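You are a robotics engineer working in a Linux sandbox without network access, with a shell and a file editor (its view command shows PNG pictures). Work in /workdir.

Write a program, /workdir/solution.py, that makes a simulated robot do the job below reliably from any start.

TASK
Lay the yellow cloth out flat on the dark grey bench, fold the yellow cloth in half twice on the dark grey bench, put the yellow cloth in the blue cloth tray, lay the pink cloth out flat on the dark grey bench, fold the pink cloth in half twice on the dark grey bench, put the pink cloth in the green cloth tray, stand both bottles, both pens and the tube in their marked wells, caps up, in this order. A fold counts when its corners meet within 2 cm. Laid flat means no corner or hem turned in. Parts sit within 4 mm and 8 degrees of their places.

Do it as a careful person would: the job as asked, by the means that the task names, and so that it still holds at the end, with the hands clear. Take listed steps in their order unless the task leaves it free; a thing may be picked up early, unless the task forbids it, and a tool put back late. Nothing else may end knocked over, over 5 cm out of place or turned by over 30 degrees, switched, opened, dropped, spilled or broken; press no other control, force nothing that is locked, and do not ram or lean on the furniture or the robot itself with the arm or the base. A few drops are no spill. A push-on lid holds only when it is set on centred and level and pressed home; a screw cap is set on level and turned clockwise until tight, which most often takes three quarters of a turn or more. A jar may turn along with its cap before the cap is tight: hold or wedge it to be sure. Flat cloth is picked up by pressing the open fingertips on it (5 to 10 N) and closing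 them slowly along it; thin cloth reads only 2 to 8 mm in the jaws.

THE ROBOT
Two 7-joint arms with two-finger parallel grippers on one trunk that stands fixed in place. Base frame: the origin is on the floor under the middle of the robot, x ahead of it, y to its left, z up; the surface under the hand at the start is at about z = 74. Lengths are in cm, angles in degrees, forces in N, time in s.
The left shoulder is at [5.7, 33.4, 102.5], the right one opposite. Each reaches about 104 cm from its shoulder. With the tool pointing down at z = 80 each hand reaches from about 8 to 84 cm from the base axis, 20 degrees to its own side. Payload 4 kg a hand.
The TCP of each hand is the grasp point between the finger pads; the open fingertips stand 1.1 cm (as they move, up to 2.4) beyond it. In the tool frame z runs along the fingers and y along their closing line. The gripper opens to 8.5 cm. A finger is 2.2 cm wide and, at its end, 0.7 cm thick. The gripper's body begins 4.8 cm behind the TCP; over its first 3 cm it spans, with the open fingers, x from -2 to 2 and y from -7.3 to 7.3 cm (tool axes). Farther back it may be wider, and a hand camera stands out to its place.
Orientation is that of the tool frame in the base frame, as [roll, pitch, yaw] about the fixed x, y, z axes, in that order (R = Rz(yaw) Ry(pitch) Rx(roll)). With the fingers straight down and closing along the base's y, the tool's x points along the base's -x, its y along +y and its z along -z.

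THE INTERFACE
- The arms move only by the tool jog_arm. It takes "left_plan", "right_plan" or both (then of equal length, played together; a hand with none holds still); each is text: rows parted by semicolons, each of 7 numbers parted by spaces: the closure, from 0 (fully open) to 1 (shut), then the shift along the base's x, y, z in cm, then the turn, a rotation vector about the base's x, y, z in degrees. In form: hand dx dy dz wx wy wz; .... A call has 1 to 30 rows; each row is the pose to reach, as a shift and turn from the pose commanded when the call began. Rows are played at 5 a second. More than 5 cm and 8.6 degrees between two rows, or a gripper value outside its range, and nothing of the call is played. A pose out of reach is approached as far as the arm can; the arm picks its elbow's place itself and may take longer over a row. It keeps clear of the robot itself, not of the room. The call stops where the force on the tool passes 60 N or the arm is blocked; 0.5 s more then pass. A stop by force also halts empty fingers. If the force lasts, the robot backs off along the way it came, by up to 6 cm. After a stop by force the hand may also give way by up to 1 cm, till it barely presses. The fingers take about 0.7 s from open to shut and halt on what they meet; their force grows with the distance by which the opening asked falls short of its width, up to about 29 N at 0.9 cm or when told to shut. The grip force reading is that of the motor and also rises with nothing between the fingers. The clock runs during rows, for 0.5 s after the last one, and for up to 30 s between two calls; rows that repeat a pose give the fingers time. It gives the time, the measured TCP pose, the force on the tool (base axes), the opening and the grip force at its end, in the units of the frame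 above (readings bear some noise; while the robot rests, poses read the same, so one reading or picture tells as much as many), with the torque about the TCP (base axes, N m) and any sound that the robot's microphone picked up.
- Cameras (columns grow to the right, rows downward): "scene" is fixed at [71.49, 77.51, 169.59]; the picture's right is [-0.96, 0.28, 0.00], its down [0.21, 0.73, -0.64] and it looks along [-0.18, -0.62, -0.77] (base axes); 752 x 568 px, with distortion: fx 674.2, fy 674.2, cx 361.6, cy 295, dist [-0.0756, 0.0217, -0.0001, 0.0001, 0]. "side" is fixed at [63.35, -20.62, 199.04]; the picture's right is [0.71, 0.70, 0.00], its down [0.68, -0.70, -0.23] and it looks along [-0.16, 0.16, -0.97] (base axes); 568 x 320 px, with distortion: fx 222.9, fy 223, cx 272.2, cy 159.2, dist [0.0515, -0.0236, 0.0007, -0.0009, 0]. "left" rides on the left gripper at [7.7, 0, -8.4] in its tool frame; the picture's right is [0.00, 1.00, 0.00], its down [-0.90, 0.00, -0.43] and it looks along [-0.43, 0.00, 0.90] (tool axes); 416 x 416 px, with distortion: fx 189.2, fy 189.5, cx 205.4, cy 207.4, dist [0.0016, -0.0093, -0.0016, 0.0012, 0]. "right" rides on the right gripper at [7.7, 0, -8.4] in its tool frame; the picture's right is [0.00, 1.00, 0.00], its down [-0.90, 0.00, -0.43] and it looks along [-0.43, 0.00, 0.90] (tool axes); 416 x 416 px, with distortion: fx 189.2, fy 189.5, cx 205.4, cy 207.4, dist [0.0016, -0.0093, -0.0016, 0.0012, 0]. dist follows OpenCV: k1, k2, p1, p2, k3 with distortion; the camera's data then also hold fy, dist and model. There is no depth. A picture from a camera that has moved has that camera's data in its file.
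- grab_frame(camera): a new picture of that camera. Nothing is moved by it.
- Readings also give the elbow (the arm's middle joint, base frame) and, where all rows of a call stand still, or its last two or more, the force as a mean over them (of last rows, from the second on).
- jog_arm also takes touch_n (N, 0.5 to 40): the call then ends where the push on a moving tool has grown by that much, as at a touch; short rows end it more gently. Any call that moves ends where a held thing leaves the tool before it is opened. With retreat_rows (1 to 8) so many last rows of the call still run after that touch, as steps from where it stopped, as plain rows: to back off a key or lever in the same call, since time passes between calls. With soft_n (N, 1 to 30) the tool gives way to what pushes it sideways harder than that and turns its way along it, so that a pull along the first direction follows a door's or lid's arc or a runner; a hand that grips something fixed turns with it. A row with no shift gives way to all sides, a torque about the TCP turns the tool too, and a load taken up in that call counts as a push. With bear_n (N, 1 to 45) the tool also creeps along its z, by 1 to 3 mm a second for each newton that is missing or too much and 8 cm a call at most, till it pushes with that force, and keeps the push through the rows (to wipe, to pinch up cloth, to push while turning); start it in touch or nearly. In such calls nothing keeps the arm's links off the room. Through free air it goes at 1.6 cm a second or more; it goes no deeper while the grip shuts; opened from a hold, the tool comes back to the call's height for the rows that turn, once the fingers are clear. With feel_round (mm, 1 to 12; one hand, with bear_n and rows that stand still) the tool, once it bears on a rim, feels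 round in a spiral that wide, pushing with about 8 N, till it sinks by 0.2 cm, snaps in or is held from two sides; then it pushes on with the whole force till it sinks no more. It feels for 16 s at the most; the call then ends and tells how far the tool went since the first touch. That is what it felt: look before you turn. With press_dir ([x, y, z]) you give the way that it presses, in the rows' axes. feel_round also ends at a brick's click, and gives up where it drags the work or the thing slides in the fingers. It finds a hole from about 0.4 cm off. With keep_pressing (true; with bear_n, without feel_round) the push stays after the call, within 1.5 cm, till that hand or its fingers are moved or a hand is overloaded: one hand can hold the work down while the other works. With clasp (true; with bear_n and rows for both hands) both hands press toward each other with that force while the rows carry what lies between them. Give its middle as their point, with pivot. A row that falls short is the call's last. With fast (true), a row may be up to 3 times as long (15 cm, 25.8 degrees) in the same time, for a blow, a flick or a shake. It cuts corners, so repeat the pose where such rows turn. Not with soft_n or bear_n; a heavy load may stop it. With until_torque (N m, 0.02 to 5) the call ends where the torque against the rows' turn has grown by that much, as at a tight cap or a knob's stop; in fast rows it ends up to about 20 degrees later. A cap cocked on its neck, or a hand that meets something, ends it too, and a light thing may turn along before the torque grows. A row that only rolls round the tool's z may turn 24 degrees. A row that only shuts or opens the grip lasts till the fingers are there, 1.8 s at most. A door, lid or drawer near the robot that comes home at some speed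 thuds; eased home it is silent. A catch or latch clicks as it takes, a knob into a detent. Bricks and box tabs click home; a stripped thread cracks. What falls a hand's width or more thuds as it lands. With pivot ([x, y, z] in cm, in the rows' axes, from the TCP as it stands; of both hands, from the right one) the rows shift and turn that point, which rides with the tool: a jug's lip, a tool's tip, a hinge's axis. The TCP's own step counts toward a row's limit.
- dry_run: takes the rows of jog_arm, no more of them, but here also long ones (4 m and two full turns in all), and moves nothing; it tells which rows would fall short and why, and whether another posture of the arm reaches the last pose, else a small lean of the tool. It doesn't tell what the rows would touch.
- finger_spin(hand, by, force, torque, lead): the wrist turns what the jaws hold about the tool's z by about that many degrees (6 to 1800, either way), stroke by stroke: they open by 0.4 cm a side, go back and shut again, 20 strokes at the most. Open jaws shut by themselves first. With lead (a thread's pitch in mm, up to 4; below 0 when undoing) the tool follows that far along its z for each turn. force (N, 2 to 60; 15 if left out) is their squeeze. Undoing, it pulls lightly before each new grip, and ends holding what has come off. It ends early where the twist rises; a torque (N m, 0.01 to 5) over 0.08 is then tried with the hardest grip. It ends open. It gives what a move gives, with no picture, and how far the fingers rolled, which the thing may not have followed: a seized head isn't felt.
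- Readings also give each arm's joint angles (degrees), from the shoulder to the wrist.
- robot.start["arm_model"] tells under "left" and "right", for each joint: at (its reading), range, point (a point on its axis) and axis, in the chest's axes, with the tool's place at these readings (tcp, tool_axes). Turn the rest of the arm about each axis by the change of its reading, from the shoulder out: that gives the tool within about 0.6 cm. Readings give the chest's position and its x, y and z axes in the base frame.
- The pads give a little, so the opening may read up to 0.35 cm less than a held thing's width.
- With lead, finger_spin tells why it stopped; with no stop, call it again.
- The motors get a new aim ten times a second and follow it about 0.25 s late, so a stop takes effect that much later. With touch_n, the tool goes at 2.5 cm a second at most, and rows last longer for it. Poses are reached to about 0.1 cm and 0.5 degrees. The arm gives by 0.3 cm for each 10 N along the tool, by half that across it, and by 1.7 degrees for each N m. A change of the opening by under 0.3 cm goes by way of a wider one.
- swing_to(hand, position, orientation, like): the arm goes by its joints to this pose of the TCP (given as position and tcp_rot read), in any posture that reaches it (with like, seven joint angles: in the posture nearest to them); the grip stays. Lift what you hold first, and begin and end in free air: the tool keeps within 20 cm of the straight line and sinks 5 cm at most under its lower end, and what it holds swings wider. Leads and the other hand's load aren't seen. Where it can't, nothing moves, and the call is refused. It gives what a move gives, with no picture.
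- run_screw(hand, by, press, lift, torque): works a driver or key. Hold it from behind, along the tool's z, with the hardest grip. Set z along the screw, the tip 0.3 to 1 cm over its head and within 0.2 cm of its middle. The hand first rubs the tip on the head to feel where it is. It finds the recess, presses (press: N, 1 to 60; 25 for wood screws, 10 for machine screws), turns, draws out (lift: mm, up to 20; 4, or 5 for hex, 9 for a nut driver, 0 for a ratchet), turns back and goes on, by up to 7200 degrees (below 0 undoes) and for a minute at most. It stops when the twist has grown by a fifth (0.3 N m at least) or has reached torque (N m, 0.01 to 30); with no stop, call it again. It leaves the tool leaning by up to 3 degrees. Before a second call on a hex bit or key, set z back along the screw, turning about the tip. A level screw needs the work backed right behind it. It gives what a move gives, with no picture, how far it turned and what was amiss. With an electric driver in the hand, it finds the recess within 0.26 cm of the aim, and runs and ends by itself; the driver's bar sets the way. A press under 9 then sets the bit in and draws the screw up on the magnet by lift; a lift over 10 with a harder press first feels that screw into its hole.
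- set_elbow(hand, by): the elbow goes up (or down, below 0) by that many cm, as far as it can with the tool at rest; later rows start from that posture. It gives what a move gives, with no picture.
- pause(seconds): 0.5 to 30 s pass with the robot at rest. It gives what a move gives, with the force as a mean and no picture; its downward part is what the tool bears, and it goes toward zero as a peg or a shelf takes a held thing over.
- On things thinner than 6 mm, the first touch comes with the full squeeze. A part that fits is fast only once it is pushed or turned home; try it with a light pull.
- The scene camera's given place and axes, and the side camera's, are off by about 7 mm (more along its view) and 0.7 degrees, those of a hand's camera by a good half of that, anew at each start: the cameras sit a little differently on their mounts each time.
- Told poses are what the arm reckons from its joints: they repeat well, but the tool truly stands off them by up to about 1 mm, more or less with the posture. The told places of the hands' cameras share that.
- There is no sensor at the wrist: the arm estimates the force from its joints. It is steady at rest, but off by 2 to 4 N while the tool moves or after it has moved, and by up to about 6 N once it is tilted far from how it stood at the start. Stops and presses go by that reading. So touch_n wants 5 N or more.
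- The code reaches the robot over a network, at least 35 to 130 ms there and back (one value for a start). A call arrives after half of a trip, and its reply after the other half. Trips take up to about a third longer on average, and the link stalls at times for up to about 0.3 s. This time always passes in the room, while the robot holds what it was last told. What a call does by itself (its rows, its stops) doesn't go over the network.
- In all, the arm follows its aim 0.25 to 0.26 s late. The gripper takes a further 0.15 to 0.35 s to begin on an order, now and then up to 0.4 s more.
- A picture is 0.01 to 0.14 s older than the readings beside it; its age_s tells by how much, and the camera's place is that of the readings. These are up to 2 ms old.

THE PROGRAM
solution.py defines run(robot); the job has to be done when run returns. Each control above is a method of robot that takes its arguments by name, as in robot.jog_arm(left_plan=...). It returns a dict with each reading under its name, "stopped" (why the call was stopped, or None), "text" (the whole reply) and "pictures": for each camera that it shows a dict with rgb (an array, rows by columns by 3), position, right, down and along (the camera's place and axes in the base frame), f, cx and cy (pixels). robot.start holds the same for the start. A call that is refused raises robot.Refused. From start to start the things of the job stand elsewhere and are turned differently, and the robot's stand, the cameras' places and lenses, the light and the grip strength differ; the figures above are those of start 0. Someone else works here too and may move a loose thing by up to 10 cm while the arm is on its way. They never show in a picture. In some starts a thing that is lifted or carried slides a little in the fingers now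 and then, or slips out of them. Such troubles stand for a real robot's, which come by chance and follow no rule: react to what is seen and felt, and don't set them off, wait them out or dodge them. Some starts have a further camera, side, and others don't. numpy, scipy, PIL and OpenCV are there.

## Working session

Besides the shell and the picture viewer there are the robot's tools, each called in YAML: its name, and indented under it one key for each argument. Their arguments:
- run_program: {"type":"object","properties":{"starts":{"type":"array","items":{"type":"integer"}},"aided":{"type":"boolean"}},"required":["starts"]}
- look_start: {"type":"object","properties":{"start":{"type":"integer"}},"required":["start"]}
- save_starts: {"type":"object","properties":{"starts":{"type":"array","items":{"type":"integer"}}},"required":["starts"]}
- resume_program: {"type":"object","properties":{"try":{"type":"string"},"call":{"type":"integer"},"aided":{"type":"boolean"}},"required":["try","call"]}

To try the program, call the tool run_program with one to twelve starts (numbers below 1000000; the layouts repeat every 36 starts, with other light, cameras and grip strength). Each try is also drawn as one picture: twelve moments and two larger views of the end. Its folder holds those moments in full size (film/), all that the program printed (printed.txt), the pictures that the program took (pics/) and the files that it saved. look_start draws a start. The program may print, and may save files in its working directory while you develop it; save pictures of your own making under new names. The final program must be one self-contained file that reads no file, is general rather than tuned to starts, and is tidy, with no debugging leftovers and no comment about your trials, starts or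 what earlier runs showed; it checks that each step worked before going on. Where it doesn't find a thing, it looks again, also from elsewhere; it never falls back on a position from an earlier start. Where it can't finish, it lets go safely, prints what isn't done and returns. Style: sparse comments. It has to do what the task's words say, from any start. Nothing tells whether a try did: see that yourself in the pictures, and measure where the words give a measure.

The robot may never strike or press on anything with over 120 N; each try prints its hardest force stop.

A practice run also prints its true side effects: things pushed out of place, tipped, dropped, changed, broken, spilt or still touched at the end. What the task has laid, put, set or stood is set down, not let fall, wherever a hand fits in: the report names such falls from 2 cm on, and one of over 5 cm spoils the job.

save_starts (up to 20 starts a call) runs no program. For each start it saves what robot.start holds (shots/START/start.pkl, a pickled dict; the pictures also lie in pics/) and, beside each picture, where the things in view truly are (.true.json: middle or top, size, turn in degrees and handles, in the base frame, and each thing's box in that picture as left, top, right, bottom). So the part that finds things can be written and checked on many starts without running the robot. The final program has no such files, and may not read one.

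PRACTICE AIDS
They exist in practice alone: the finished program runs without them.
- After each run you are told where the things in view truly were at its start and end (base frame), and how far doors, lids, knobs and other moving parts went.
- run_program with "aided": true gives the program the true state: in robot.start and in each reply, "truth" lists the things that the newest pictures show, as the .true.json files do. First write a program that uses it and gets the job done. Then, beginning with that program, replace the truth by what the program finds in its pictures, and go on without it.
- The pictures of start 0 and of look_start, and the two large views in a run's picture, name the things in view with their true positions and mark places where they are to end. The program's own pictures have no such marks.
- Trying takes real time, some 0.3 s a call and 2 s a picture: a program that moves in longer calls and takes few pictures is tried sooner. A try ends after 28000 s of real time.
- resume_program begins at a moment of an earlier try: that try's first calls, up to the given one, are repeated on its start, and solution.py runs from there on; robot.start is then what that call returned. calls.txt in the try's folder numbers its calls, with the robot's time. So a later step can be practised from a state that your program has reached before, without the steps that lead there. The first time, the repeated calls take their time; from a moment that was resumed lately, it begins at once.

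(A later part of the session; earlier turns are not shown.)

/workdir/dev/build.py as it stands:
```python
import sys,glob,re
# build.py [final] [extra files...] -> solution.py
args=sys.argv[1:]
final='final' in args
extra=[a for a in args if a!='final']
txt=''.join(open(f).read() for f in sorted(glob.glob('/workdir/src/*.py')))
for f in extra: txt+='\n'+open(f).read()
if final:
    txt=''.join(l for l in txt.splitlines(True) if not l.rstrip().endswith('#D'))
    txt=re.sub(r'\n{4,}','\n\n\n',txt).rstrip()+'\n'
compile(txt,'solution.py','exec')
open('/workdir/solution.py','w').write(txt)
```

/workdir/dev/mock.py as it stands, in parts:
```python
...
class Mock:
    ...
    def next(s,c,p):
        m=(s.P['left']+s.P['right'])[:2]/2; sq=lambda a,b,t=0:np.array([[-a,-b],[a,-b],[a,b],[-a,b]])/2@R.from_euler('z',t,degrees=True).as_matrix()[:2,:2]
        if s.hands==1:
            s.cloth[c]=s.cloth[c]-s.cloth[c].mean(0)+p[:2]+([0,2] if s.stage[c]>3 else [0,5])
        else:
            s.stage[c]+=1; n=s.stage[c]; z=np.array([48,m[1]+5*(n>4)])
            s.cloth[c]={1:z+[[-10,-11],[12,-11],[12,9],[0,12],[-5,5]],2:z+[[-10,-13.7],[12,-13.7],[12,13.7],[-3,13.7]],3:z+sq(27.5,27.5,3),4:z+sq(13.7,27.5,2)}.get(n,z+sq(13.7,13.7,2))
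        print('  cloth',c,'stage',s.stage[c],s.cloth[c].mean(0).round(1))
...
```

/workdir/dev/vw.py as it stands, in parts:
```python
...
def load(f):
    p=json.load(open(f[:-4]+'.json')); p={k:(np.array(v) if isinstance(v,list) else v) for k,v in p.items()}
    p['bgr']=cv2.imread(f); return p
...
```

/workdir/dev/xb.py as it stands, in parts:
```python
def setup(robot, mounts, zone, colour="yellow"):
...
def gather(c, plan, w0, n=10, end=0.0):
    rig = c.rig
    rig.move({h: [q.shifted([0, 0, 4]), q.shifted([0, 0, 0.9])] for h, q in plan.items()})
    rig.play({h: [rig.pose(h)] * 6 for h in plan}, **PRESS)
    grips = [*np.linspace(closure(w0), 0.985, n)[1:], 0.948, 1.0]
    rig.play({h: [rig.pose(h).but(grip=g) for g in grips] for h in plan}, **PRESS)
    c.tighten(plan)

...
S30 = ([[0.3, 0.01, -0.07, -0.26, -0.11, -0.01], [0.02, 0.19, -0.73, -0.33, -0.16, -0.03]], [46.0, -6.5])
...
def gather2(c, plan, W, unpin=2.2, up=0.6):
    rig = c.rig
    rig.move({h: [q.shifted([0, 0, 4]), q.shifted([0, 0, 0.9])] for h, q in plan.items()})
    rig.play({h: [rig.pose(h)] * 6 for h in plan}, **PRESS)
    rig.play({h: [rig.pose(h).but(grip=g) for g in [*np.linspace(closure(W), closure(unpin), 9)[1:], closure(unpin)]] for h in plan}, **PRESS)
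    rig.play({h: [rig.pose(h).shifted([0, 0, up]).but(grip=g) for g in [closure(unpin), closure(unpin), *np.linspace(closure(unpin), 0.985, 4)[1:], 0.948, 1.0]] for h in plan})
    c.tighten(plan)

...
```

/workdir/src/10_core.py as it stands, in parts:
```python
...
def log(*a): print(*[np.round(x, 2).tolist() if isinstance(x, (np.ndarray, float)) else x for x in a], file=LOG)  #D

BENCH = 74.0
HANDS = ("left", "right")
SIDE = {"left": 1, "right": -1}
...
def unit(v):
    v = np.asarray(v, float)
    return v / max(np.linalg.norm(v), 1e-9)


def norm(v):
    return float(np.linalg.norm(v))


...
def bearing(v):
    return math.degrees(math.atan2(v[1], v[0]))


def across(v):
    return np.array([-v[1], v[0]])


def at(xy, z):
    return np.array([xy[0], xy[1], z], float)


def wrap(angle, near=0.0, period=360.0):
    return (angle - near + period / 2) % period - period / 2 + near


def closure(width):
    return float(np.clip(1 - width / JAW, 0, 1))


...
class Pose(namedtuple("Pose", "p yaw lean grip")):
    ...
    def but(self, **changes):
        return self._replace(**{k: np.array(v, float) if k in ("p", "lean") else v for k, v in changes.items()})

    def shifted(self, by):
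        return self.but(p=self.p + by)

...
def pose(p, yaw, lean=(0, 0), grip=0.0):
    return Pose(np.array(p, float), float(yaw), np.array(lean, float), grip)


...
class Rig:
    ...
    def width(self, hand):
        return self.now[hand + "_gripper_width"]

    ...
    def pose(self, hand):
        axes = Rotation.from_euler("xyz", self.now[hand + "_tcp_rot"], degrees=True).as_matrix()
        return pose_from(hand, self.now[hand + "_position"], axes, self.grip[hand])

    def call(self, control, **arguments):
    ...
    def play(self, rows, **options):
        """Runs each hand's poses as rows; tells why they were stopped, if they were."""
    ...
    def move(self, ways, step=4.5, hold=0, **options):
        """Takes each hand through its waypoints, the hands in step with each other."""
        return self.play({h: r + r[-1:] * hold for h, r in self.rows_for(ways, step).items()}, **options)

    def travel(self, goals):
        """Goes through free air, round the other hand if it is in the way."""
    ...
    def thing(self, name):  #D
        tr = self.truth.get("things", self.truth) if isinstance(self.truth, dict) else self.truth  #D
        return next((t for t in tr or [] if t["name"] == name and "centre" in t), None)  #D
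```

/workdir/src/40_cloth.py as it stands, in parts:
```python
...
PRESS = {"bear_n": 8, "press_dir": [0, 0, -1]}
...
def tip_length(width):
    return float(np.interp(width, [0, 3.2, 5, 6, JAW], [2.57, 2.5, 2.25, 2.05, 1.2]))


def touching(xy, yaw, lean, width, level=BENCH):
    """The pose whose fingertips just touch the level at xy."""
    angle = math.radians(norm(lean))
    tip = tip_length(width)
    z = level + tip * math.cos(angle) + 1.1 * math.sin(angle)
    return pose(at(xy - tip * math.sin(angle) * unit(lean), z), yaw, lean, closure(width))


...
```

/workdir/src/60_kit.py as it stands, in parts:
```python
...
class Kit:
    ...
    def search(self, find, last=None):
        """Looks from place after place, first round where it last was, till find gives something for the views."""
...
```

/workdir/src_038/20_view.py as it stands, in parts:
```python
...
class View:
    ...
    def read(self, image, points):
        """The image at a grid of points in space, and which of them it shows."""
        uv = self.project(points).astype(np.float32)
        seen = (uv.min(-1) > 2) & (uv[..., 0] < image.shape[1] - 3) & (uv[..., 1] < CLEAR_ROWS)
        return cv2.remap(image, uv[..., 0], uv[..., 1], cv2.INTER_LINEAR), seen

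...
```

```bash
cd /workdir && cat dev/foldpics.py; cat dev/spyf.py; python3 dev/spyf.py 039 True; python3 dev/foldpics.py 039 "FOLD True" 260
```

```text
# foldpics.py RUN key : scene crops at SPY moments after FOLD lines + the ortho view after
import sys; sys.path.insert(0,'/workdir/dev')
from lib import *
rows=[]
S=int(sys.argv[3]) if len(sys.argv)>3 else 250
for d in sorted(glob.glob('/workdir/runs/'+sys.argv[1]+'*')):
    run=os.path.basename(d); fs,g,L=pics(run)
    for i,l in enumerate(L):
        if l.startswith(sys.argv[2]):
            ims=[]
            for j in range(i+1,len(L)):
                if L[j].startswith('SPY'):
                    f=fs[max(k for k,x in enumerate(g) if x<j)]
                    v=View(loadpic(f),'scene',np.zeros(6))
                    c=np.array(eval(L[j][L[j].index('[['):])).mean(0)
                    u=v.project(c+[4,-4,4]); h=75
                    im=cv2.getRectSubPix(v.rgb,(2*h,2*h),(float(u[0]),float(u[1])))
                    ims.append(cv2.resize(im,(S,S),interpolation=cv2.INTER_CUBIC))
                if L[j].startswith('SEEN'):
                    k=max(k for k,x in enumerate(g) if x<j)
                    c=np.array(eval(L[j][L[j].index('[['):])).mean(0)
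                    for f in fs[k-1:k+1]:
                        v=View(loadpic(f),'h',np.zeros(6)); u=v.project(c+[6,-6,0]); h=55
                        ims.append(cv2.resize(cv2.getRectSubPix(v.rgb,(2*h,2*h),(float(u[0]),float(u[1]))),(S,S),interpolation=cv2.INTER_CUBIC))
                    break
            ims+=[np.zeros((S,S,3),np.uint8)]*(4-len(ims))
            rows.append(np.hstack(ims[:4]))
if len(rows)%2: rows.append(rows[0]*0)
save(np.vstack([np.hstack(rows[i:i+2]) for i in range(0,len(rows),2)]))
import sys,glob,re,numpy as np
for d in sorted(glob.glob('/workdir/runs/'+sys.argv[1]+'_*')):
    L=open(d+'/log.txt').read().splitlines()
    for i,l in enumerate(L):
        if l.startswith('FOLD '+sys.argv[2]):
            print(d.split('start')[1],l[:150])
            for m in L[i+1:]:
                if m.startswith('SPY'): print('    ',m[:160])
                if m.startswith('SEEN'): print('     ->',m[m.index('TRUE'):]); break
37 FOLD True 90 variant 0 [([46.3, 10.2, 76.0], 89, [-0.0, -0.0]), ([46.0, -13.1, 76.0], -91, [-0.0, -0.0])]
     SPY hanging 90.8 [[27.3, -13.6, 77.3], [30.8, -12.8, 77.1], [29.7, 14.6, 77.5], [28.0, 13.6, 77.4]]
     SPY laid 76.9 [[41.2, -13.6, 74.3], [41.8, -13.0, 74.1], [42.9, 14.7, 74.1], [41.6, 13.9, 74.4]]
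     -> TRUE 0.51 75.8 [0.9, 27.7, 1.5, 27.4] at [[41.1, -13.6, 74.3], [41.7, -13.0, 74.1], [42.7, 14.7, 74.1], [41.5, 13.8, 74.4]]
37 FOLD True 90 variant 2 [([45.8, 10.0, 76.0], 91, [0.0, -0.0]), ([46.3, -13.5, 76.0], -89, [0.0, -0.0])]
     SPY hanging 90.8 [[29.3, -13.1, 77.6], [31.0, 12.5, 79.1], [28.5, 14.7, 77.7], [27.8, -12.3, 77.7]]
     SPY laid 76.9 [[43.0, -13.2, 74.2], [45.2, 12.4, 74.1], [42.2, 14.9, 74.1], [41.7, -12.5, 74.7]]
     -> TRUE 0.5 76.8 [25.8, 3.8, 27.3, 1.6] at [[42.9, -13.2, 74.2], [44.9, 12.5, 74.1], [41.9, 14.9, 74.1], [41.6, -12.4, 74.6]]
39 FOLD True 90 variant 0 [([52.2, 2.7, 76.0], 82, [-0.0, -0.0]), ([48.7, -21.1, 76.0], -98, [-0.0, -0.0])]
     SPY hanging 90.6 [[29.4, 8.6, 77.8], [31.7, -16.1, 78.5], [30.7, -19.4, 79.1], [31.7, 7.3, 77.4]]
     SPY laid 76.9 [[42.4, 8.9, 74.1], [42.5, -16.5, 74.5], [44.5, -20.0, 74.1], [42.2, 7.2, 74.1]]
     -> TRUE 0.5 76.2 [26.2, 3.4, 27.3, 1.7] at [[42.3, 8.8, 74.1], [42.3, -17.4, 74.6], [44.3, -20.1, 74.1], [42.2, 7.1, 74.1]]
39 FOLD True 90 variant 1 [([49.7, 5.3, 76.0], 88, [-0.0, -0.0]), ([48.7, -18.5, 76.0], -92, [-0.0, -0.0])]
     SPY hanging 90.8 [[29.4, 10.5, 78.8], [28.3, 8.3, 77.3], [29.1, -18.4, 77.1], [30.0, -17.0, 77.0]]
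     SPY laid 76.9 [[43.8, 10.6, 74.3], [41.1, 8.4, 74.9], [41.4, -18.7, 74.1], [41.7, -17.1, 74.1]]
     -> TRUE 0.52 76.7 [2.9, 27.0, 1.3, 27.8] at [[44.0, 10.6, 74.3], [41.9, 8.7, 74.8], [41.3, -18.3, 74.1], [41.7, -17.1, 74.1]]
39 FOLD True 90 variant 0 [([51.2, 4.7, 76.0], 89, [-0.0, -0.0]), ([51.0, -19.3, 76.0], -91, [-0.0, -0.0])]
     SPY hanging 90.7 [[28.8, 8.3, 77.1], [29.6, 8.1, 76.9], [29.8, -18.9, 77.5], [29.0, -18.8, 77.1]]
     SPY laid 76.8 [[42.2, 9.1, 74.2], [42.5, 8.7, 74.1], [42.1, -18.6, 74.1], [41.1, -18.6, 74.3]]
     -> TRUE 0.5 75.7 [0.5, 27.1, 1.0, 27.5] at [[42.0, 8.9, 74.2], [42.3, 8.5, 74.1], [42.1, -18.6, 74.1], [41.1, -18.6, 74.3]]
40 FOLD True 90 variant 1 [([46.1, 9.4, 76.0], 91, [0.0, -0.0]), ([46.4, -13.8, 76.0], -89, [0.0, -0.0])]
     SPY hanging 90.9 [[34.0, -12.7, 78.2], [33.1, 10.7, 78.4], [30.8, 15.2, 78.8], [31.5, -12.4, 77.3]]
     SPY laid 76.8 [[42.9, -12.6, 74.2], [50.9, 7.0, 74.1], [43.5, 15.3, 74.3], [41.3, -12.2, 74.8]]
     -> TRUE 0.47 77.8 [20.9, 10.5, 27.8, 1.6] at [[42.4, -12.0, 74.4], [51.4, 6.9, 74.1], [46.1, 15.9, 74.5], [41.0, -11.4, 75.0]]
41 FOLD True 90 variant 1 [([47.0, 6.1, 76.0], 89, [-0.0, -0.0]), ([46.5, -17.1, 76.0], -91, [-0.0, -0.0])]
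     SPY hanging 90.8 [[30.5, 10.8, 79.1], [29.8, -16.3, 77.5], [30.4, -17.8, 77.0], [30.6, 9.6, 77.1]]
     SPY laid 76.9 [[43.4, 11.0, 74.1], [41.6, -16.4, 74.6], [41.7, -17.9, 74.1], [42.0, 10.0, 74.1]]
     -> TRUE 0.51 75.8 [27.1, 1.5, 27.5, 1.6] at [[42.3, 10.6, 74.1], [41.5, -16.5, 74.6], [41.5, -17.9, 74.1], [41.0, 9.6, 74.2]]
41 FOLD True 90 variant 0 [([50.0, 3.7, 76.0], 78, [-0.0, -0.0]), ([45.0, -19.1, 76.0], -102, [-0.0, -0.0])]
     SPY hanging 90.9 [[30.7, -17.1, 77.2], [31.1, 8.9, 77.4], [30.7, 9.2, 77.6], [30.8, -17.8, 77.3]]
     SPY laid 76.8 [[41.6, -18.1, 74.8], [41.9, 9.2, 74.1], [41.6, 9.1, 74.1], [41.4, -18.2, 75.0]]
     -> TRUE 0.5 75.5 [27.2, 0.3, 27.3, 0.3] at [[41.6, -18.0, 74.9], [41.9, 9.2, 74.1], [41.6, 9.1, 74.1], [41.4, -18.2, 75.1]]
56 FOLD True 90 variant 1 [([53.2, 11.1, 76.0], 86, [-0.0, -0.0]), ([51.4, -12.7, 76.0], -94, [-0.0, -0.0])]
     SPY hanging 90.7 [[28.9, 14.9, 79.0], [28.4, -12.2, 77.3], [30.9, -14.9, 78.2], [28.6, 12.5, 75.5]]
     SPY laid 76.7 [[43.2, 14.6, 74.1], [42.3, -12.9, 74.4], [44.6, -15.5, 74.1], [40.0, 11.9, 74.1]]
     -> TRUE 0.54 75.8 [27.5, 3.4, 27.8, 4.2] at [[43.3, 14.5, 74.2], [42.4, -13.0, 74.5], [44.6, -15.6, 74.1], [40.1, 11.8, 74.1]]
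56 FOLD True 90 variant 2 [([49.6, 11.3, 76.0], 94, [0.0, -0.0]), ([51.3, -12.4, 76.0], -86, [0.0, -0.0])]
     SPY hanging 92.3 [[31.6, 14.9, 79.2], [29.0, 13.4, 79.0], [31.7, -13.8, 79.2], [31.7, -10.3, 77.8]]
     SPY laid 78.5 [[44.5, 15.2, 74.1], [43.1, 13.4, 75.3], [43.5, -14.1, 74.1], [45.3, -11.1, 74.5]]
     -> TRUE 0.51 76.0 [2.5, 27.3, 3.6, 26.0] at [[44.3, 15.0, 74.1], [42.9, 13.3, 75.3], [43.2, -14.0, 74.1], [45.2, -11.0, 74.4]]
```

View /workdir/v/a.png

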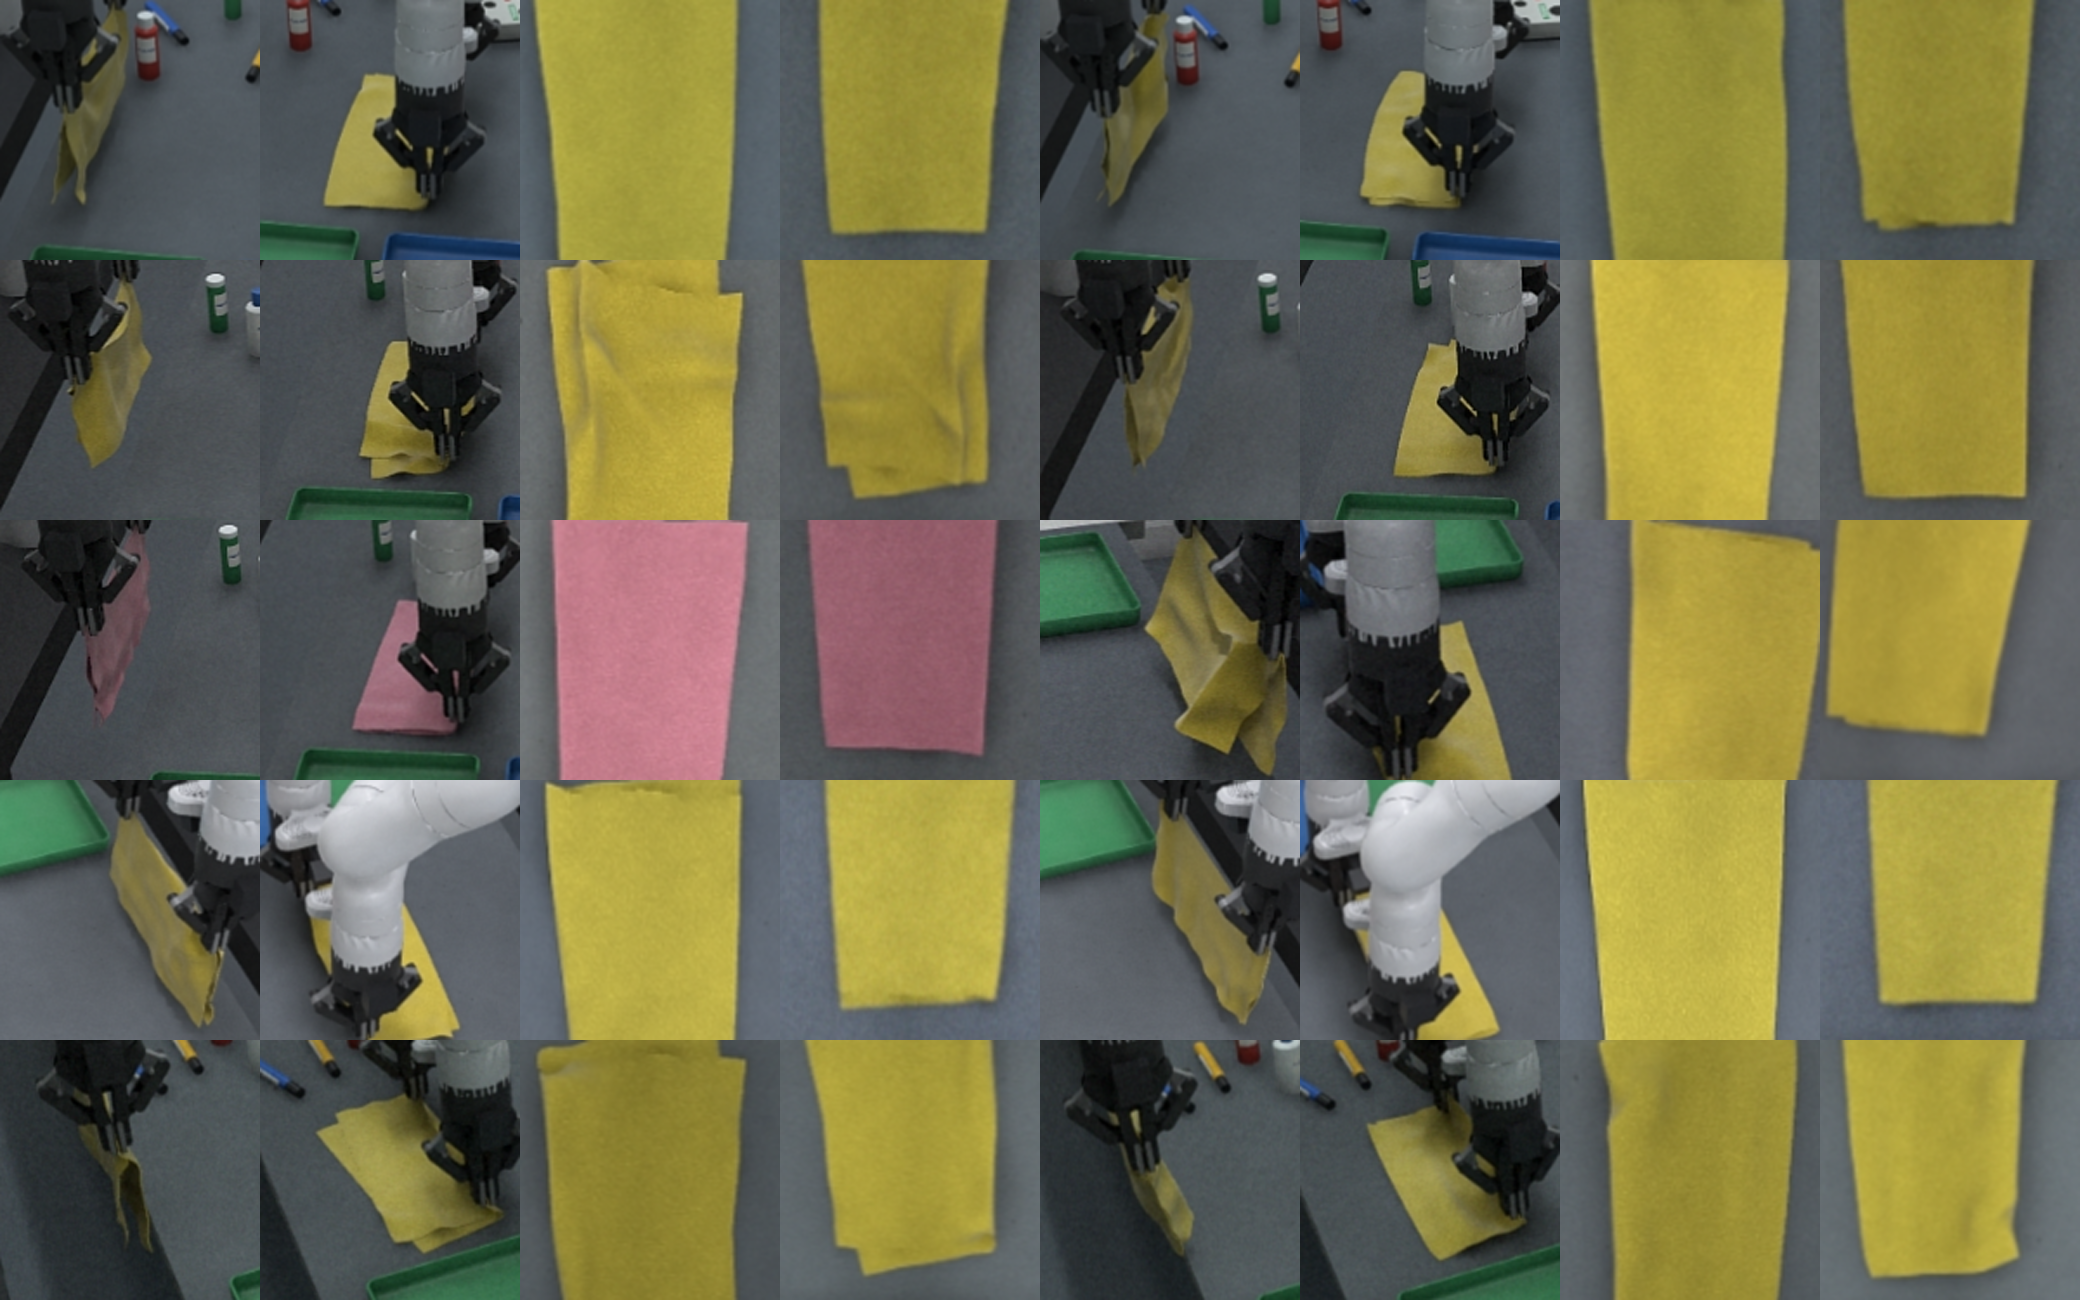

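```bash
cd /workdir && python3 - <<'E'
import re,glob,numpy as np
for d in sorted(glob.glob('runs/039_*')):
    L=open(d+'/log.txt').read().splitlines()
    for i,l in enumerate(L):
        if l.startswith('FOLD True'):
            b=next(x for x in L[i::-1] if x.startswith('SEEN'))
            c=np.array(eval(b.split(' at ')[1]))[:,:2]
            s=next((x for x in L[i:] if x.startswith('SEEN')),None)
            e=np.array(eval(s.split(' at ')[1]))
            D=np.linalg.norm(e[:,None,:2]-e[:,:2],axis=-1)+99*np.eye(4)
            press=[x for x in L[i:i+12] if 'bear_n' in x]
            out=[]
            for h in 'lr':
                m=re.search(h+r' (-?[\d.]+) (-?[\d.]+) ([\d.]+)',press[0]); p=np.array([float(m[1]),float(m[2])])
                side=sorted(np.argsort(c[:,1]*(1 if h=='r' else -1))[:2],key=lambda k:c[k,0])
                a,bb=c[side]; u=(bb-a)/np.linalg.norm(bb-a)
                out.append((h,side,round((p-a)@u,2),round((bb-p)@u,2),round(abs((p-a)@[-u[1],u[0]]),1)))
            print(d[-7:],np.round(D.min(1),1).tolist(),[(o[0],list(map(int,o[1])),*map(float,o[2:])) for o in out],re.findall(r'w[\d.]+/\d+',press[1]), b.split('TRUE')[1][:10])
E
grep -n -A12 "FOLD True" runs/039_start56/log.txt | cut -c1-220 | head -30
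```

```text
start37 [0.8, 0.8, 1.5, 1.5] [('l', [3, 2], 13.87, 13.43, 2.0), ('r', [0, 1], 13.74, 13.86, 1.9)] ['w0.24/26', 'w0.29/6']  0.99 74.8
start37 [1.5, 3.8, 3.8, 1.5] [('l', [2, 1], 13.57, 12.55, 1.4), ('r', [3, 0], 13.52, 13.58, 1.6)] ['w0.24/26', 'w0.24/26']  1.0 75.0 
start39 [1.7, 3.4, 3.4, 1.7] [('l', [0, 3], 13.7, 13.04, 2.0), ('r', [1, 2], 13.69, 13.46, 1.2)] ['w0.25/30', 'w0.28/30']  1.0 74.7 
start39 [2.8, 2.8, 1.3, 1.3] [('l', [1, 0], 13.75, 13.66, 1.9), ('r', [2, 3], 13.88, 13.43, 1.4)] ['w0.28/30', 'w0.25/30']  0.97 75.3
start39 [0.5, 0.5, 1.0, 1.0] [('l', [0, 1], 13.83, 13.48, 1.8), ('r', [3, 2], 13.69, 12.92, 1.4)] ['w0.25/30', 'w0.25/30']  0.99 74.9
start40 [1.5, 10.4, 10.4, 1.5] [('l', [2, 1], 13.35, 13.66, 2.0), ('r', [3, 0], 13.81, 13.89, 2.0)] ['w0.28/38', 'w0.28/18']  1.0 75.0 
start41 [1.6, 1.4, 1.4, 1.6] [('l', [0, 3], 13.31, 13.92, 2.1), ('r', [1, 2], 13.53, 14.09, 2.0)] ['w0.25/30', 'w0.25/29']  0.99 74.7
start41 [0.3, 0.3, 0.3, 0.3] [('l', [2, 1], 13.48, 13.0, 1.8), ('r', [3, 0], 13.59, 13.95, 1.8)] ['w0.25/30', 'w0.21/29']  0.99 74.9
start56 [4.2, 3.4, 3.4, 4.2] [('l', [0, 3], 13.37, 14.16, 2.1), ('r', [1, 2], 13.51, 14.2, 1.7)] ['w0.24/33', 'w0.24/33']  1.0 74.5 
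start56 [2.2, 2.2, 3.6, 3.6] [('l', [1, 0], 13.29, 13.8, 1.7), ('r', [2, 3], 13.13, 13.71, 1.6)] ['w0.24/33', 'w0.24/33']  0.99 75.1
116:FOLD True 90 variant 1 [([53.2, 11.1, 76.0], 86, [-0.0, -0.0]), ([51.4, -12.7, 76.0], -94, [-0.0, -0.0])]
117-#88 jog_ 2s t=204.4 l 53.2 11.0 87.0 y86 l0,-0 F1,-0,-0 w6.00/0 r 51.3 -12.6 87.0 y-94 l0,0 F1,0,1 w6.00/0   
118-#89 grab 1s t=204.4 left  
119-#90 grab 1s t=204.4 right  
120-UNMOVED 0.0
121-#91 jog_ 2s t=205.8 l 53.2 11.1 76.8 y85 l0,0 F-0,0,0 w6.00/0 r 51.4 -12.7 76.7 y-94 l-0,0 F1,1,0 w6.00/0   
122-#92 jog_ 5s t=207.6 l 53.2 10.9 76.0 y85 l0,0 F1,-1,9 w6.07/2 r 51.5 -12.7 76.1 y-94 l0,0 F0,0,8 w6.05/2  {'bear_n': 8, 'press_dir': [0, 0, -1]} 
123-#93 jog_ 15s t=213.1 l 53.2 10.9 76.5 y85 l0,0 F1,-0,7 w0.24/33 r 51.5 -12.6 76.6 y-94 l0,-0 F2,2,8 w0.24/33  {'bear_n': 8, 'press_dir': [0, 0, -1]} 
124-#94 jog_ 9s t=215.9 l 29.9 12.2 91.6 y90 l0,0 F1,-3,0 w0.24/33 r 29.8 -11.5 91.6 y-90 l-0,0 F1,2,1 w0.24/33   
125-#95 grab 2s t=215.9 scene  
126-SPY hanging 90.7 [[28.9, 14.9, 79.0], [28.4, -12.2, 77.3], [30.9, -14.9, 78.2], [28.6, 12.5, 75.5]]
127-#96 jog_ 7s t=218.0 l 53.1 12.2 77.6 y90 l0,0 F-0,-0,0 w0.24/32 r 53.1 -11.4 77.6 y-90 l0,-0 F0,1,1 w0.24/33  {'fast': True} 
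128-#97 grab 2s t=218.0 scene  
--
379:FOLD True 90 variant 2 [([49.6, 11.3, 76.0], 94, [0.0, -0.0]), ([51.3, -12.4, 76.0], -86, [0.0, -0.0])]
380-#305 jog_ 1s t=762.6 l 49.6 11.3 86.9 y94 l-0,0 F-1,-2,1 w6.07/0 r 51.2 -12.4 87.0 y-86 l-0,0 F2,0,2 w6.05/0   
381-#306 grab 1s t=762.6 left  
382-#307 grab 1s t=762.6 right  
383-UNMOVED 0.0
384-#308 jog_ 1s t=764.1 l 49.6 11.3 76.8 y94 l0,-0 F0,-0,-1 w6.07/0 r 51.3 -12.3 76.7 y-86 l-0,-0 F2,0,1 w6.05/0   
385-#309 jog_ 4s t=766.4 l 49.6 11.3 75.7 y94 l0,-0 F0,-0,0 w7.51/0 r 51.3 -12.4 76.0 y-86 l-0,-0 F1,-1,8 w6.07/2  {'bear_n': 8, 'press_dir': [0, 0, -1]} 
386-#310 jog_ 31s t=778.0 l 49.7 11.2 76.5 y94 l1,-1 F-0,1,7 w0.24/33 r 51.4 -12.3 76.6 y-86 l0,-0 F2,1,7 w0.24/33  {'bear_n': 8, 'press_dir': [0, 0, -1]} 
387-#311 jog_ 9s t=780.8 l 29.8 12.2 91.4 y90 l-0,-0 F1,-1,-1 w0.24/33 r 29.8 -11.6 91.6 y-90 l0,-0 F2,1,-0 w0.24/32   
388-#312 grab 2s t=780.8 scene  
389-SPY hanging 92.3 [[31.6, 14.9, 79.2], [29.0, 13.4, 79.0], [31.7, -13.8, 79.2], [31.7, -10.3, 77.8]]
390-#313 jog_ 14s t=785.3 l 53.1 12.2 77.7 y90 l1,-1 F-1,-0,0 w0.24/33 r 53.1 -11.4 77.6 y-90 l0,-0 F2,2,0 w0.24/32   
391-#314 grab 2s t=785.3 scene  
```

```bash
cd /workdir
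cat > dev/x8.py <<'E'
CASES = [(0, 4, 4.7, 0.0, 0.4), (0, 10, 4.7, -0.4, 0.0), (0, 7, 4.7, 0.4, -0.4), (1, 4, 4.3, 0.0, 0.4), (1, 10, 4.3, -0.4, 0.0), (1, 7, 4.3, 0.4, -0.4)]
def run(robot):
    rig, c = setup(robot, *S30)
    def corners():
        rig.call("grab_frame", camera="right")
        return np.array(rig.thing("yellow cloth")["own_corners"])[:, :2]
    k = corners()
    print(k.tolist())
    order = {0: {"left": np.argsort(-k[:, 1])[:2], "right": np.argsort(k[:, 1])[:2]}, 1: {"left": np.argsort(k[:, 0])[:2], "right": np.argsort(-k[:, 0])[:2]}}
    for axis, row, W, dl, dr in CASES:
        plan, info = {}, {}
        for h, d in zip(HANDS, (dl, dr)):
            a, b = sorted(order[axis][h], key=lambda i: k[i, axis])
            u = unit(k[b] - k[a])
            n = across(u) * np.sign(across(u) @ (k.mean(0) - k[a]))
            xy = (k[a] + row * 1.964 * u if row < 7 else k[b] - (14 - row) * 1.964 * u if row > 7 else (k[a] + k[b]) / 2) + d * u + 1.8 * n
            yaw = wrap(bearing(u) - 90, 90 * SIDE[h] if axis == 0 else (0 if h == "left" else -180), 180)
            plan[h], info[h] = touching(xy, yaw, (0, 0), W), (a, b, u, d)
        rig.travel({h: q.shifted([0, 0, 5]) for h, q in plan.items()})
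        if W < 7:
            gather(c, plan, W, 8)
        else:
            gather2(c, plan, W)
        k2 = corners()
        for h, (a, b, u, d) in info.items():
            p = rig.pose(h).p[:2]
            print("axis", axis, "row", row, "W", W, h[0], "off", d, "len %.1f" % norm(k[a] - k[b]), "links %.2f %.2f" % ((p - k2[a]) @ u / 1.964 - row, (k2[b] - p) @ u / 1.964 - (14 - row)), "w %.2f" % rig.width(h))
        rig.play({h: [rig.pose(h)] * 4 for h in plan}, **PRESS)
        rig.play({h: [rig.pose(h).but(p=rig.pose(h).p + [0, 0, tip_length(w) - tip_length(0) - 0.25], grip=closure(w)) for w in [*np.linspace(0, W + 0.6, 7)[1:], W + 0.6]] for h in plan})
        for _ in range(3):
            if not rig.move({h: rig.pose(h).but(p=at(rig.pose(h).p, BENCH + 7)) for h in plan}): break
        k = corners()
E
python3 dev/build.py dev/xb.py dev/x8.py
```

```text
(no output)
```

resume_program:
  try: "runs/038_start30"
  call: 77
  aided: true

```text
start 30: the program ran to its end; ended at 343 s after 61 calls; force stops 0; side effects: none; picture: runs/049_start30/film.png
truly, at the start (base frame, cm): yellow cloth middle [49.6, 6.7, 75.8], its own corners [[40.7, 9.8, 74.1], [44.0, 1.8, 74.6], [58.8, 5.6, 74.1], [53.0, 15.0, 74.7]], 32% lying open; dark grey bench top [53.8, -3.0, 74.0], turned -90.0 degrees; blue cloth tray top [54.3, -34.5, 74.4], turned -90.0 degrees; pink cloth middle [62.5, -10.6, 75.6], its own corners [[54.1, -15.2, 74.1], [60.9, -12.6, 74.1], [69.5, -19.3, 74.1], [60.9, -14.0, 74.6]], 31% lying open; green cloth tray top [31.8, -34.5, 74.4], turned -90.0 degrees; kit block middle [61.5, 25.7, 75.5], turned 133.0 degrees; alcohol bottle middle [44.2, 42.6, 78.7], turned 176.0 degrees; cleaner bottle middle [32.6, 15.5, 78.7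], turned 98.0 degrees; swab tube middle [41.0, 26.2, 78.1], turned -32.0 degrees; flux pen middle [34.0, 25.6, 74.8], turned 2.0 degrees; oil pen middle [27.6, 33.7, 74.8], turned 18.0 degrees; blue cloth tray middle [54.3, -34.5, 75.2], turned -90.0 degrees; green cloth tray middle [31.8, -34.5, 75.2], turned -90.0 degrees; tissue box middle [83.3, -27.0, 76.7], turned -91.0 degrees
truly, at the end (base frame, cm): yellow cloth middle [47.3, -6.4, 74.3], its own corners [[60.0, 6.6, 74.1], [33.6, 4.7, 74.4], [34.2, -19.6, 74.1], [60.1, -17.5, 75.3]], 92% lying open; dark grey bench top [53.8, -3.0, 74.0], turned -90.0 degrees; blue cloth tray top [54.3, -34.5, 74.4], turned -90.0 degrees; pink cloth middle [81.0, -5.0, 75.9], its own corners [[74.8, -5.1, 74.1], [83.0, 9.7, 74.1], [74.7, -7.1, 74.1], [79.2, -17.5, 74.1]], 34% lying open; green cloth tray top [31.8, -34.5, 74.4], turned -90.0 degrees; kit block middle [61.5, 25.7, 75.5], turned 133.0 degrees; alcohol bottle middle [44.2, 42.6, 78.7], turned 176.0 degrees; cleaner bottle middle [32.6, 15.5, 78.7], turned 98.0 degrees; swab tube middle [41.0, 26.2, 78.1], turned -32.0 degrees; flux pen middle [34.0, 25.6, 74.8], turned 2.0 degrees; oil pen middle [27.6, 33.7, 74.8], turned 18.0 degrees; green cloth tray middle [31.8, -34.5, 75.2], turned -90.0 degrees; blue cloth tray middle [54.3, -34.5, 75.2], turned -90.0 degrees; tissue box middle [83.3, -27.0, 76.7], turned -91.0 degrees; finger cot box middle [83.8, -42.0, 77.5], turned -90.0 degrees
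[[60.9, 8.1], [33.8, 6.9], [33.5, -19.9], [59.7, -18.1]]
axis 0 row 4 W 4.7 l off 0.0 len 27.1 links -0.83 -1.19 w 0.24
axis 0 row 4 W 4.7 r off 0.4 len 26.3 links -0.76 -1.90 w 0.24
axis 0 row 10 W 4.7 l off -0.4 len 25.8 links -1.77 -1.88 w 0.24
axis 0 row 10 W 4.7 r off 0.0 len 25.4 links -1.59 -1.11 w 0.24
axis 0 row 7 W 4.7 l off 0.4 len 23.9 links -0.58 -1.96 w 0.24
axis 0 row 7 W 4.7 r off -0.4 len 24.6 links -1.39 -1.54 w 0.24
axis 1 row 4 W 4.3 l off 0.0 len 27.0 links -1.58 -1.88 w 0.24
axis 1 row 4 W 4.3 r off 0.4 len 25.7 links -0.50 -2.21 w 0.24
axis 1 row 10 W 4.3 l off -0.4 len 26.1 links -1.58 -0.82 w 0.24
axis 1 row 10 W 4.3 r off 0.0 len 25.2 links -2.12 -0.79 w 0.24
axis 1 row 7 W 4.3 l off 0.4 len 25.5 links -1.00 -1.39 w 0.24
axis 1 row 7 W 4.3 r off -0.4 len 24.6 links -1.48 -1.22 w 0.24
```

```bash
cd /workdir && cat dev/seq.py; cat dev/lib.py; python3 - <<'E'
import json
T=json.load(open('shots/0/all.json')); print(T.keys())
rows=[]
for n in range(36):
    T=json.load(open(f'shots/{n}/all.json'))
    b=T['dark grey bench']['top'] if 'top' in T['dark grey bench'] else T['dark grey bench']['centre']; k=T['kit block']
    bx,rim=b[0],b[1]-21.75
    rows.append((n,round(bx,1),round(rim,1),round(k['centre'][0]-bx),round(k['centre'][1]-rim),round(k['yaw'])))
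print(rows)
E
```

```text
# seq.py size RUN:slice ... : blended ortho view at each SEEN with grips of the next round
import sys; sys.path.insert(0,'/workdir/dev')
from lib import *
import re
S=int(sys.argv[1]); rows=[]
for arg in sys.argv[2:]:
    run,sl=arg.split('@'); fs,g,L=pics(run)
    mounts=dict(zip(HANDS,[np.array(eval(l[6:l.index(']')+1])) for l in L if l.startswith('mount')]))
    idx=eval('[i for i,l in enumerate(L) if l.startswith("SEEN")]['+sl+']'); ims=[]
    for j in idx:
        k=max(k for k,x in enumerate(g) if x<j)
        c=np.array(eval(L[j][L[j].index('[['):])); mid=(c.min(0)+c.max(0))[:2]/2
        best=None
        for f in fs[k-1:k+1]:
            h=f.split('_')[-1][:-4]
            if h not in HANDS: continue
            v=View(loadpic(f),h,mounts[h]); im,seen=v.from_above(v.rgb,BENCH+.3)
            best=im*seen[...,None] if best is None else np.where((seen&((best.sum(2)==0)|(np.indices(MAP_SHAPE)[1]*CELL+MAP_CORNER[1]<mid[1])))[...,None],im,best)
        im=crop(best.astype(np.uint8),mid,19,S).astype(np.float32)
        im=np.clip(im+1.5*(im-cv2.GaussianBlur(im,(0,0),S/40)),0,255).astype(np.uint8)
        for n,p in enumerate(c): cv2.putText(im,str(n),tuple(np.add(px(p,mid,19,S),(-3,4))),0,.35,(255,0,0))
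        if j+1<len(L) and L[j+1].startswith('ROUND') and '[(' in L[j+1]:
            for xy,flat in eval(L[j+1][L[j+1].index('[('):]): cv2.circle(im,px(xy,mid,19,S),4,(0,0,255) if flat else (0,160,0),1)
        w=next((re.findall(r'w([\d.]+)/',m) for m,n in zip(L[j:],L[j+1:]) if n.startswith(('LAY','SEEN')) and ' jog_' in m),'')
        cv2.putText(im,'%s#%s %s %s'%(run.split('start')[1],L[g[k]].split()[0][1:],re.search(r'TRUE (\S+)',L[j])[1],' '.join(w)),(2,S-4),0,.4,(0,255,255))
        ims.append(im)
    cols=1800//S; ims+=[ims[0]*0]*(-len(ims)%cols)
    rows+=[np.hstack(ims[i:i+cols]) for i in range(0,len(ims),cols)]
save(np.vstack(rows))
import sys,glob,json,pickle,os,numpy as np,cv2
os.chdir('/workdir/v')
exec(''.join(open(f).read() for f in sorted(glob.glob('/workdir/src/*.py'))))
def log(*a): print(*[np.round(x, 2).tolist() if isinstance(x, (np.ndarray, float)) else x for x in a])
def loadpic(f):
    p=json.load(open(f[:-4]+'.json')); p['rgb']=np.ascontiguousarray(cv2.imread(f)[...,::-1]); return p
def truth(s): return json.load(open(f'/workdir/shots/{s%36}/all.json'))
def survey(run,hand):
    vs=[View(p,h,np.zeros(6)) for h,p in pickle.load(open(f'/workdir/runs/{run}/views.pkl','rb')) if h==hand]
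    return vs
def save(im,name='a'):
    cv2.imwrite(f'/workdir/v/{name}.png',im[...,::-1] if im.ndim==3 else im)
def states(run):
    """(call, colour, views, true corners) for each SEEN of a run"""
    run=glob.glob('/workdir/runs/'+run)[0]
    f=open(run+'/seen.pkl','rb'); seen=[]
    while True:
        try: seen.append(pickle.load(f))
        except EOFError: break
    L=open(run+'/log.txt').read().splitlines()
    mounts=dict(zip(HANDS,[np.array(eval(l[6:l.index(']')+1])) for l in L if l.startswith('mount')]))
    grabs=[int(l.split()[0][1:]) for l in L if l.startswith('#') and ' grab ' in l]
    fs=sorted(glob.glob(run+'/pics/*.png'),key=lambda f:int(os.path.basename(f).split('_')[0])); fs=fs[len(fs)-len(grabs):]
    out={}
    for n,col,rim,c in seen:
        vs=[]
        for k in (n-1,n):
            if k in grabs:
                f=fs[grabs.index(k)]; h=f.split('_')[-1][:-4]
                if h in HANDS: vs.append(View(loadpic(f),h,mounts.get(h,np.zeros(6))))
        out[n]=(col,vs,c)
    return out
def crop(im,m,half=19,S=300):
    M=np.array([[-2*half/S/CELL,0,(m[1]+half-MAP_CORNER[1])/CELL],[0,-2*half/S/CELL,(m[0]+half-MAP_CORNER[0])/CELL]])
    return cv2.warpAffine(im,M,(S,S),flags=cv2.INTER_LINEAR|cv2.WARP_INVERSE_MAP)
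def px(p,m,half=19,S=300): return (int((m[1]-p[1]+half)/(2*half)*S),int((m[0]-p[0]+half)/(2*half)*S))
def pics(run):
    fs=sorted(glob.glob(f'/workdir/runs/{run}/pics/*.png'),key=lambda f:int(os.path.basename(f).split('_')[0]))
    L=open(f'/workdir/runs/{run}/log.txt').read().splitlines()
    g=[i for i,l in enumerate(L) if l.startswith('#') and ' grab ' in l]
    return fs[len(fs)-len(g):],g,L
def before(run,key):
    """(line, picture file, mount, block) for each log line that starts with key"""
    fs,g,L=pics(run); out=[]; mount=np.zeros(6); block=None
    for i,l in enumerate(L):
        if l.startswith('wells'): mount=np.array(eval(l.split('mount ')[1].split(' misses')[0])); block=Block(*eval(l.split('block ')[1].split(' mount')[0]))
        if l.startswith(key): out.append((l,fs[max(j for j,x in enumerate(g) if x<i)],mount,block))
    return out
dict_keys(['yellow cloth', 'pink cloth', 'kit block', 'alcohol bottle', 'cleaner bottle', 'swab tube', 'flux pen', 'oil pen', 'green cloth tray', 'blue cloth tray', 'black plug', 'bench'])Traceback (most recent call last):
  File "<stdin>", line 6, in <module>
KeyError: 'dark grey bench'
```

```bash
cd /workdir && python3 - <<'E'
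import json
rows=[]
for n in range(36):
    T=json.load(open(f'shots/{n}/all.json'))
    b=T['bench']; k=T['kit block']
    if n==0: print(b)
    b=b if isinstance(b,list) else b.get('top') or b.get('centre')
    bx,rim=b[0],b[1]-21.75
    rows.append((n,round(bx,1),round(rim,1),round(k['centre'][0]-bx),round(k['centre'][1]-rim),round(k['yaw'])))
print(rows)
E
python3 dev/seq.py 200 039_start65@2:11 039_start41@20: 039_start56@8:17 039_start66@2:11 039_start37@21:30
```

```text
{'name': 'dark grey bench', 'top': [58.8, 2.0, 74.0], 'size': [95.0, 71.0], 'yaw': -90.0}
[(0, 58.8, -19.8, 5, 54, 155), (1, 58.8, -19.8, 0, 53, -76), (2, 63.8, -29.8, -8, 56, -105), (3, 68.8, -24.8, 7, 50, -33), (4, 63.8, -19.8, 2, 55, -100), (5, 58.8, -24.8, 2, 52, -175), (6, 63.8, -19.8, 4, 53, 8), (7, 58.8, -24.8, 13, 55, -15), (8, 63.8, -29.8, 6, 52, 69), (9, 63.8, -24.8, 3, 59, 72), (10, 53.8, -24.8, -5, 53, 165), (11, 53.8, -34.8, 11, 48, 171), (12, 58.8, -34.8, 10, 57, -5), (13, 63.8, -19.8, -9, 48, -4), (14, 63.8, -34.8, 4, 53, -92), (15, 68.8, -29.8, -1, 55, 141), (16, 58.8, -24.8, 4, 51, -52), (17, 58.8, -29.8, 12, 50, 0), (18, 58.8, -19.8, 15, 51, -165), (19, 53.8, -29.8, 7, 49, -4), (20, 68.8, -19.8, -4, 53, 170), (21, 63.8, -29.8, 6, 51, -84), (22, 58.8, -19.8, 8, 56, 48), (23, 68.8, -29.8, 2, 47, -176), (24, 63.8, -24.8, 2, 53, -100), (25, 58.8, -24.8, -4, 50, -158), (26, 58.8, -24.8, 9, 57, 110), (27, 63.8, -29.8, -8, 55, -105), (28, 63.8, -14.8, 6, 50, -90), (29, 68.8, -14.8, 4, 55, -119), (30, 53.8, -24.8, 8, 50, 133), (31, 63.8, -29.8, -2, 54, -117), (32, 53.8, -24.8, -3, 57, -90), (33, 58.8, -19.8, 7, 53, -104), (34, 53.8, -24.8, -9, 70, -94), (35, 58.8, -14.8, -3, 53, -107)]
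```

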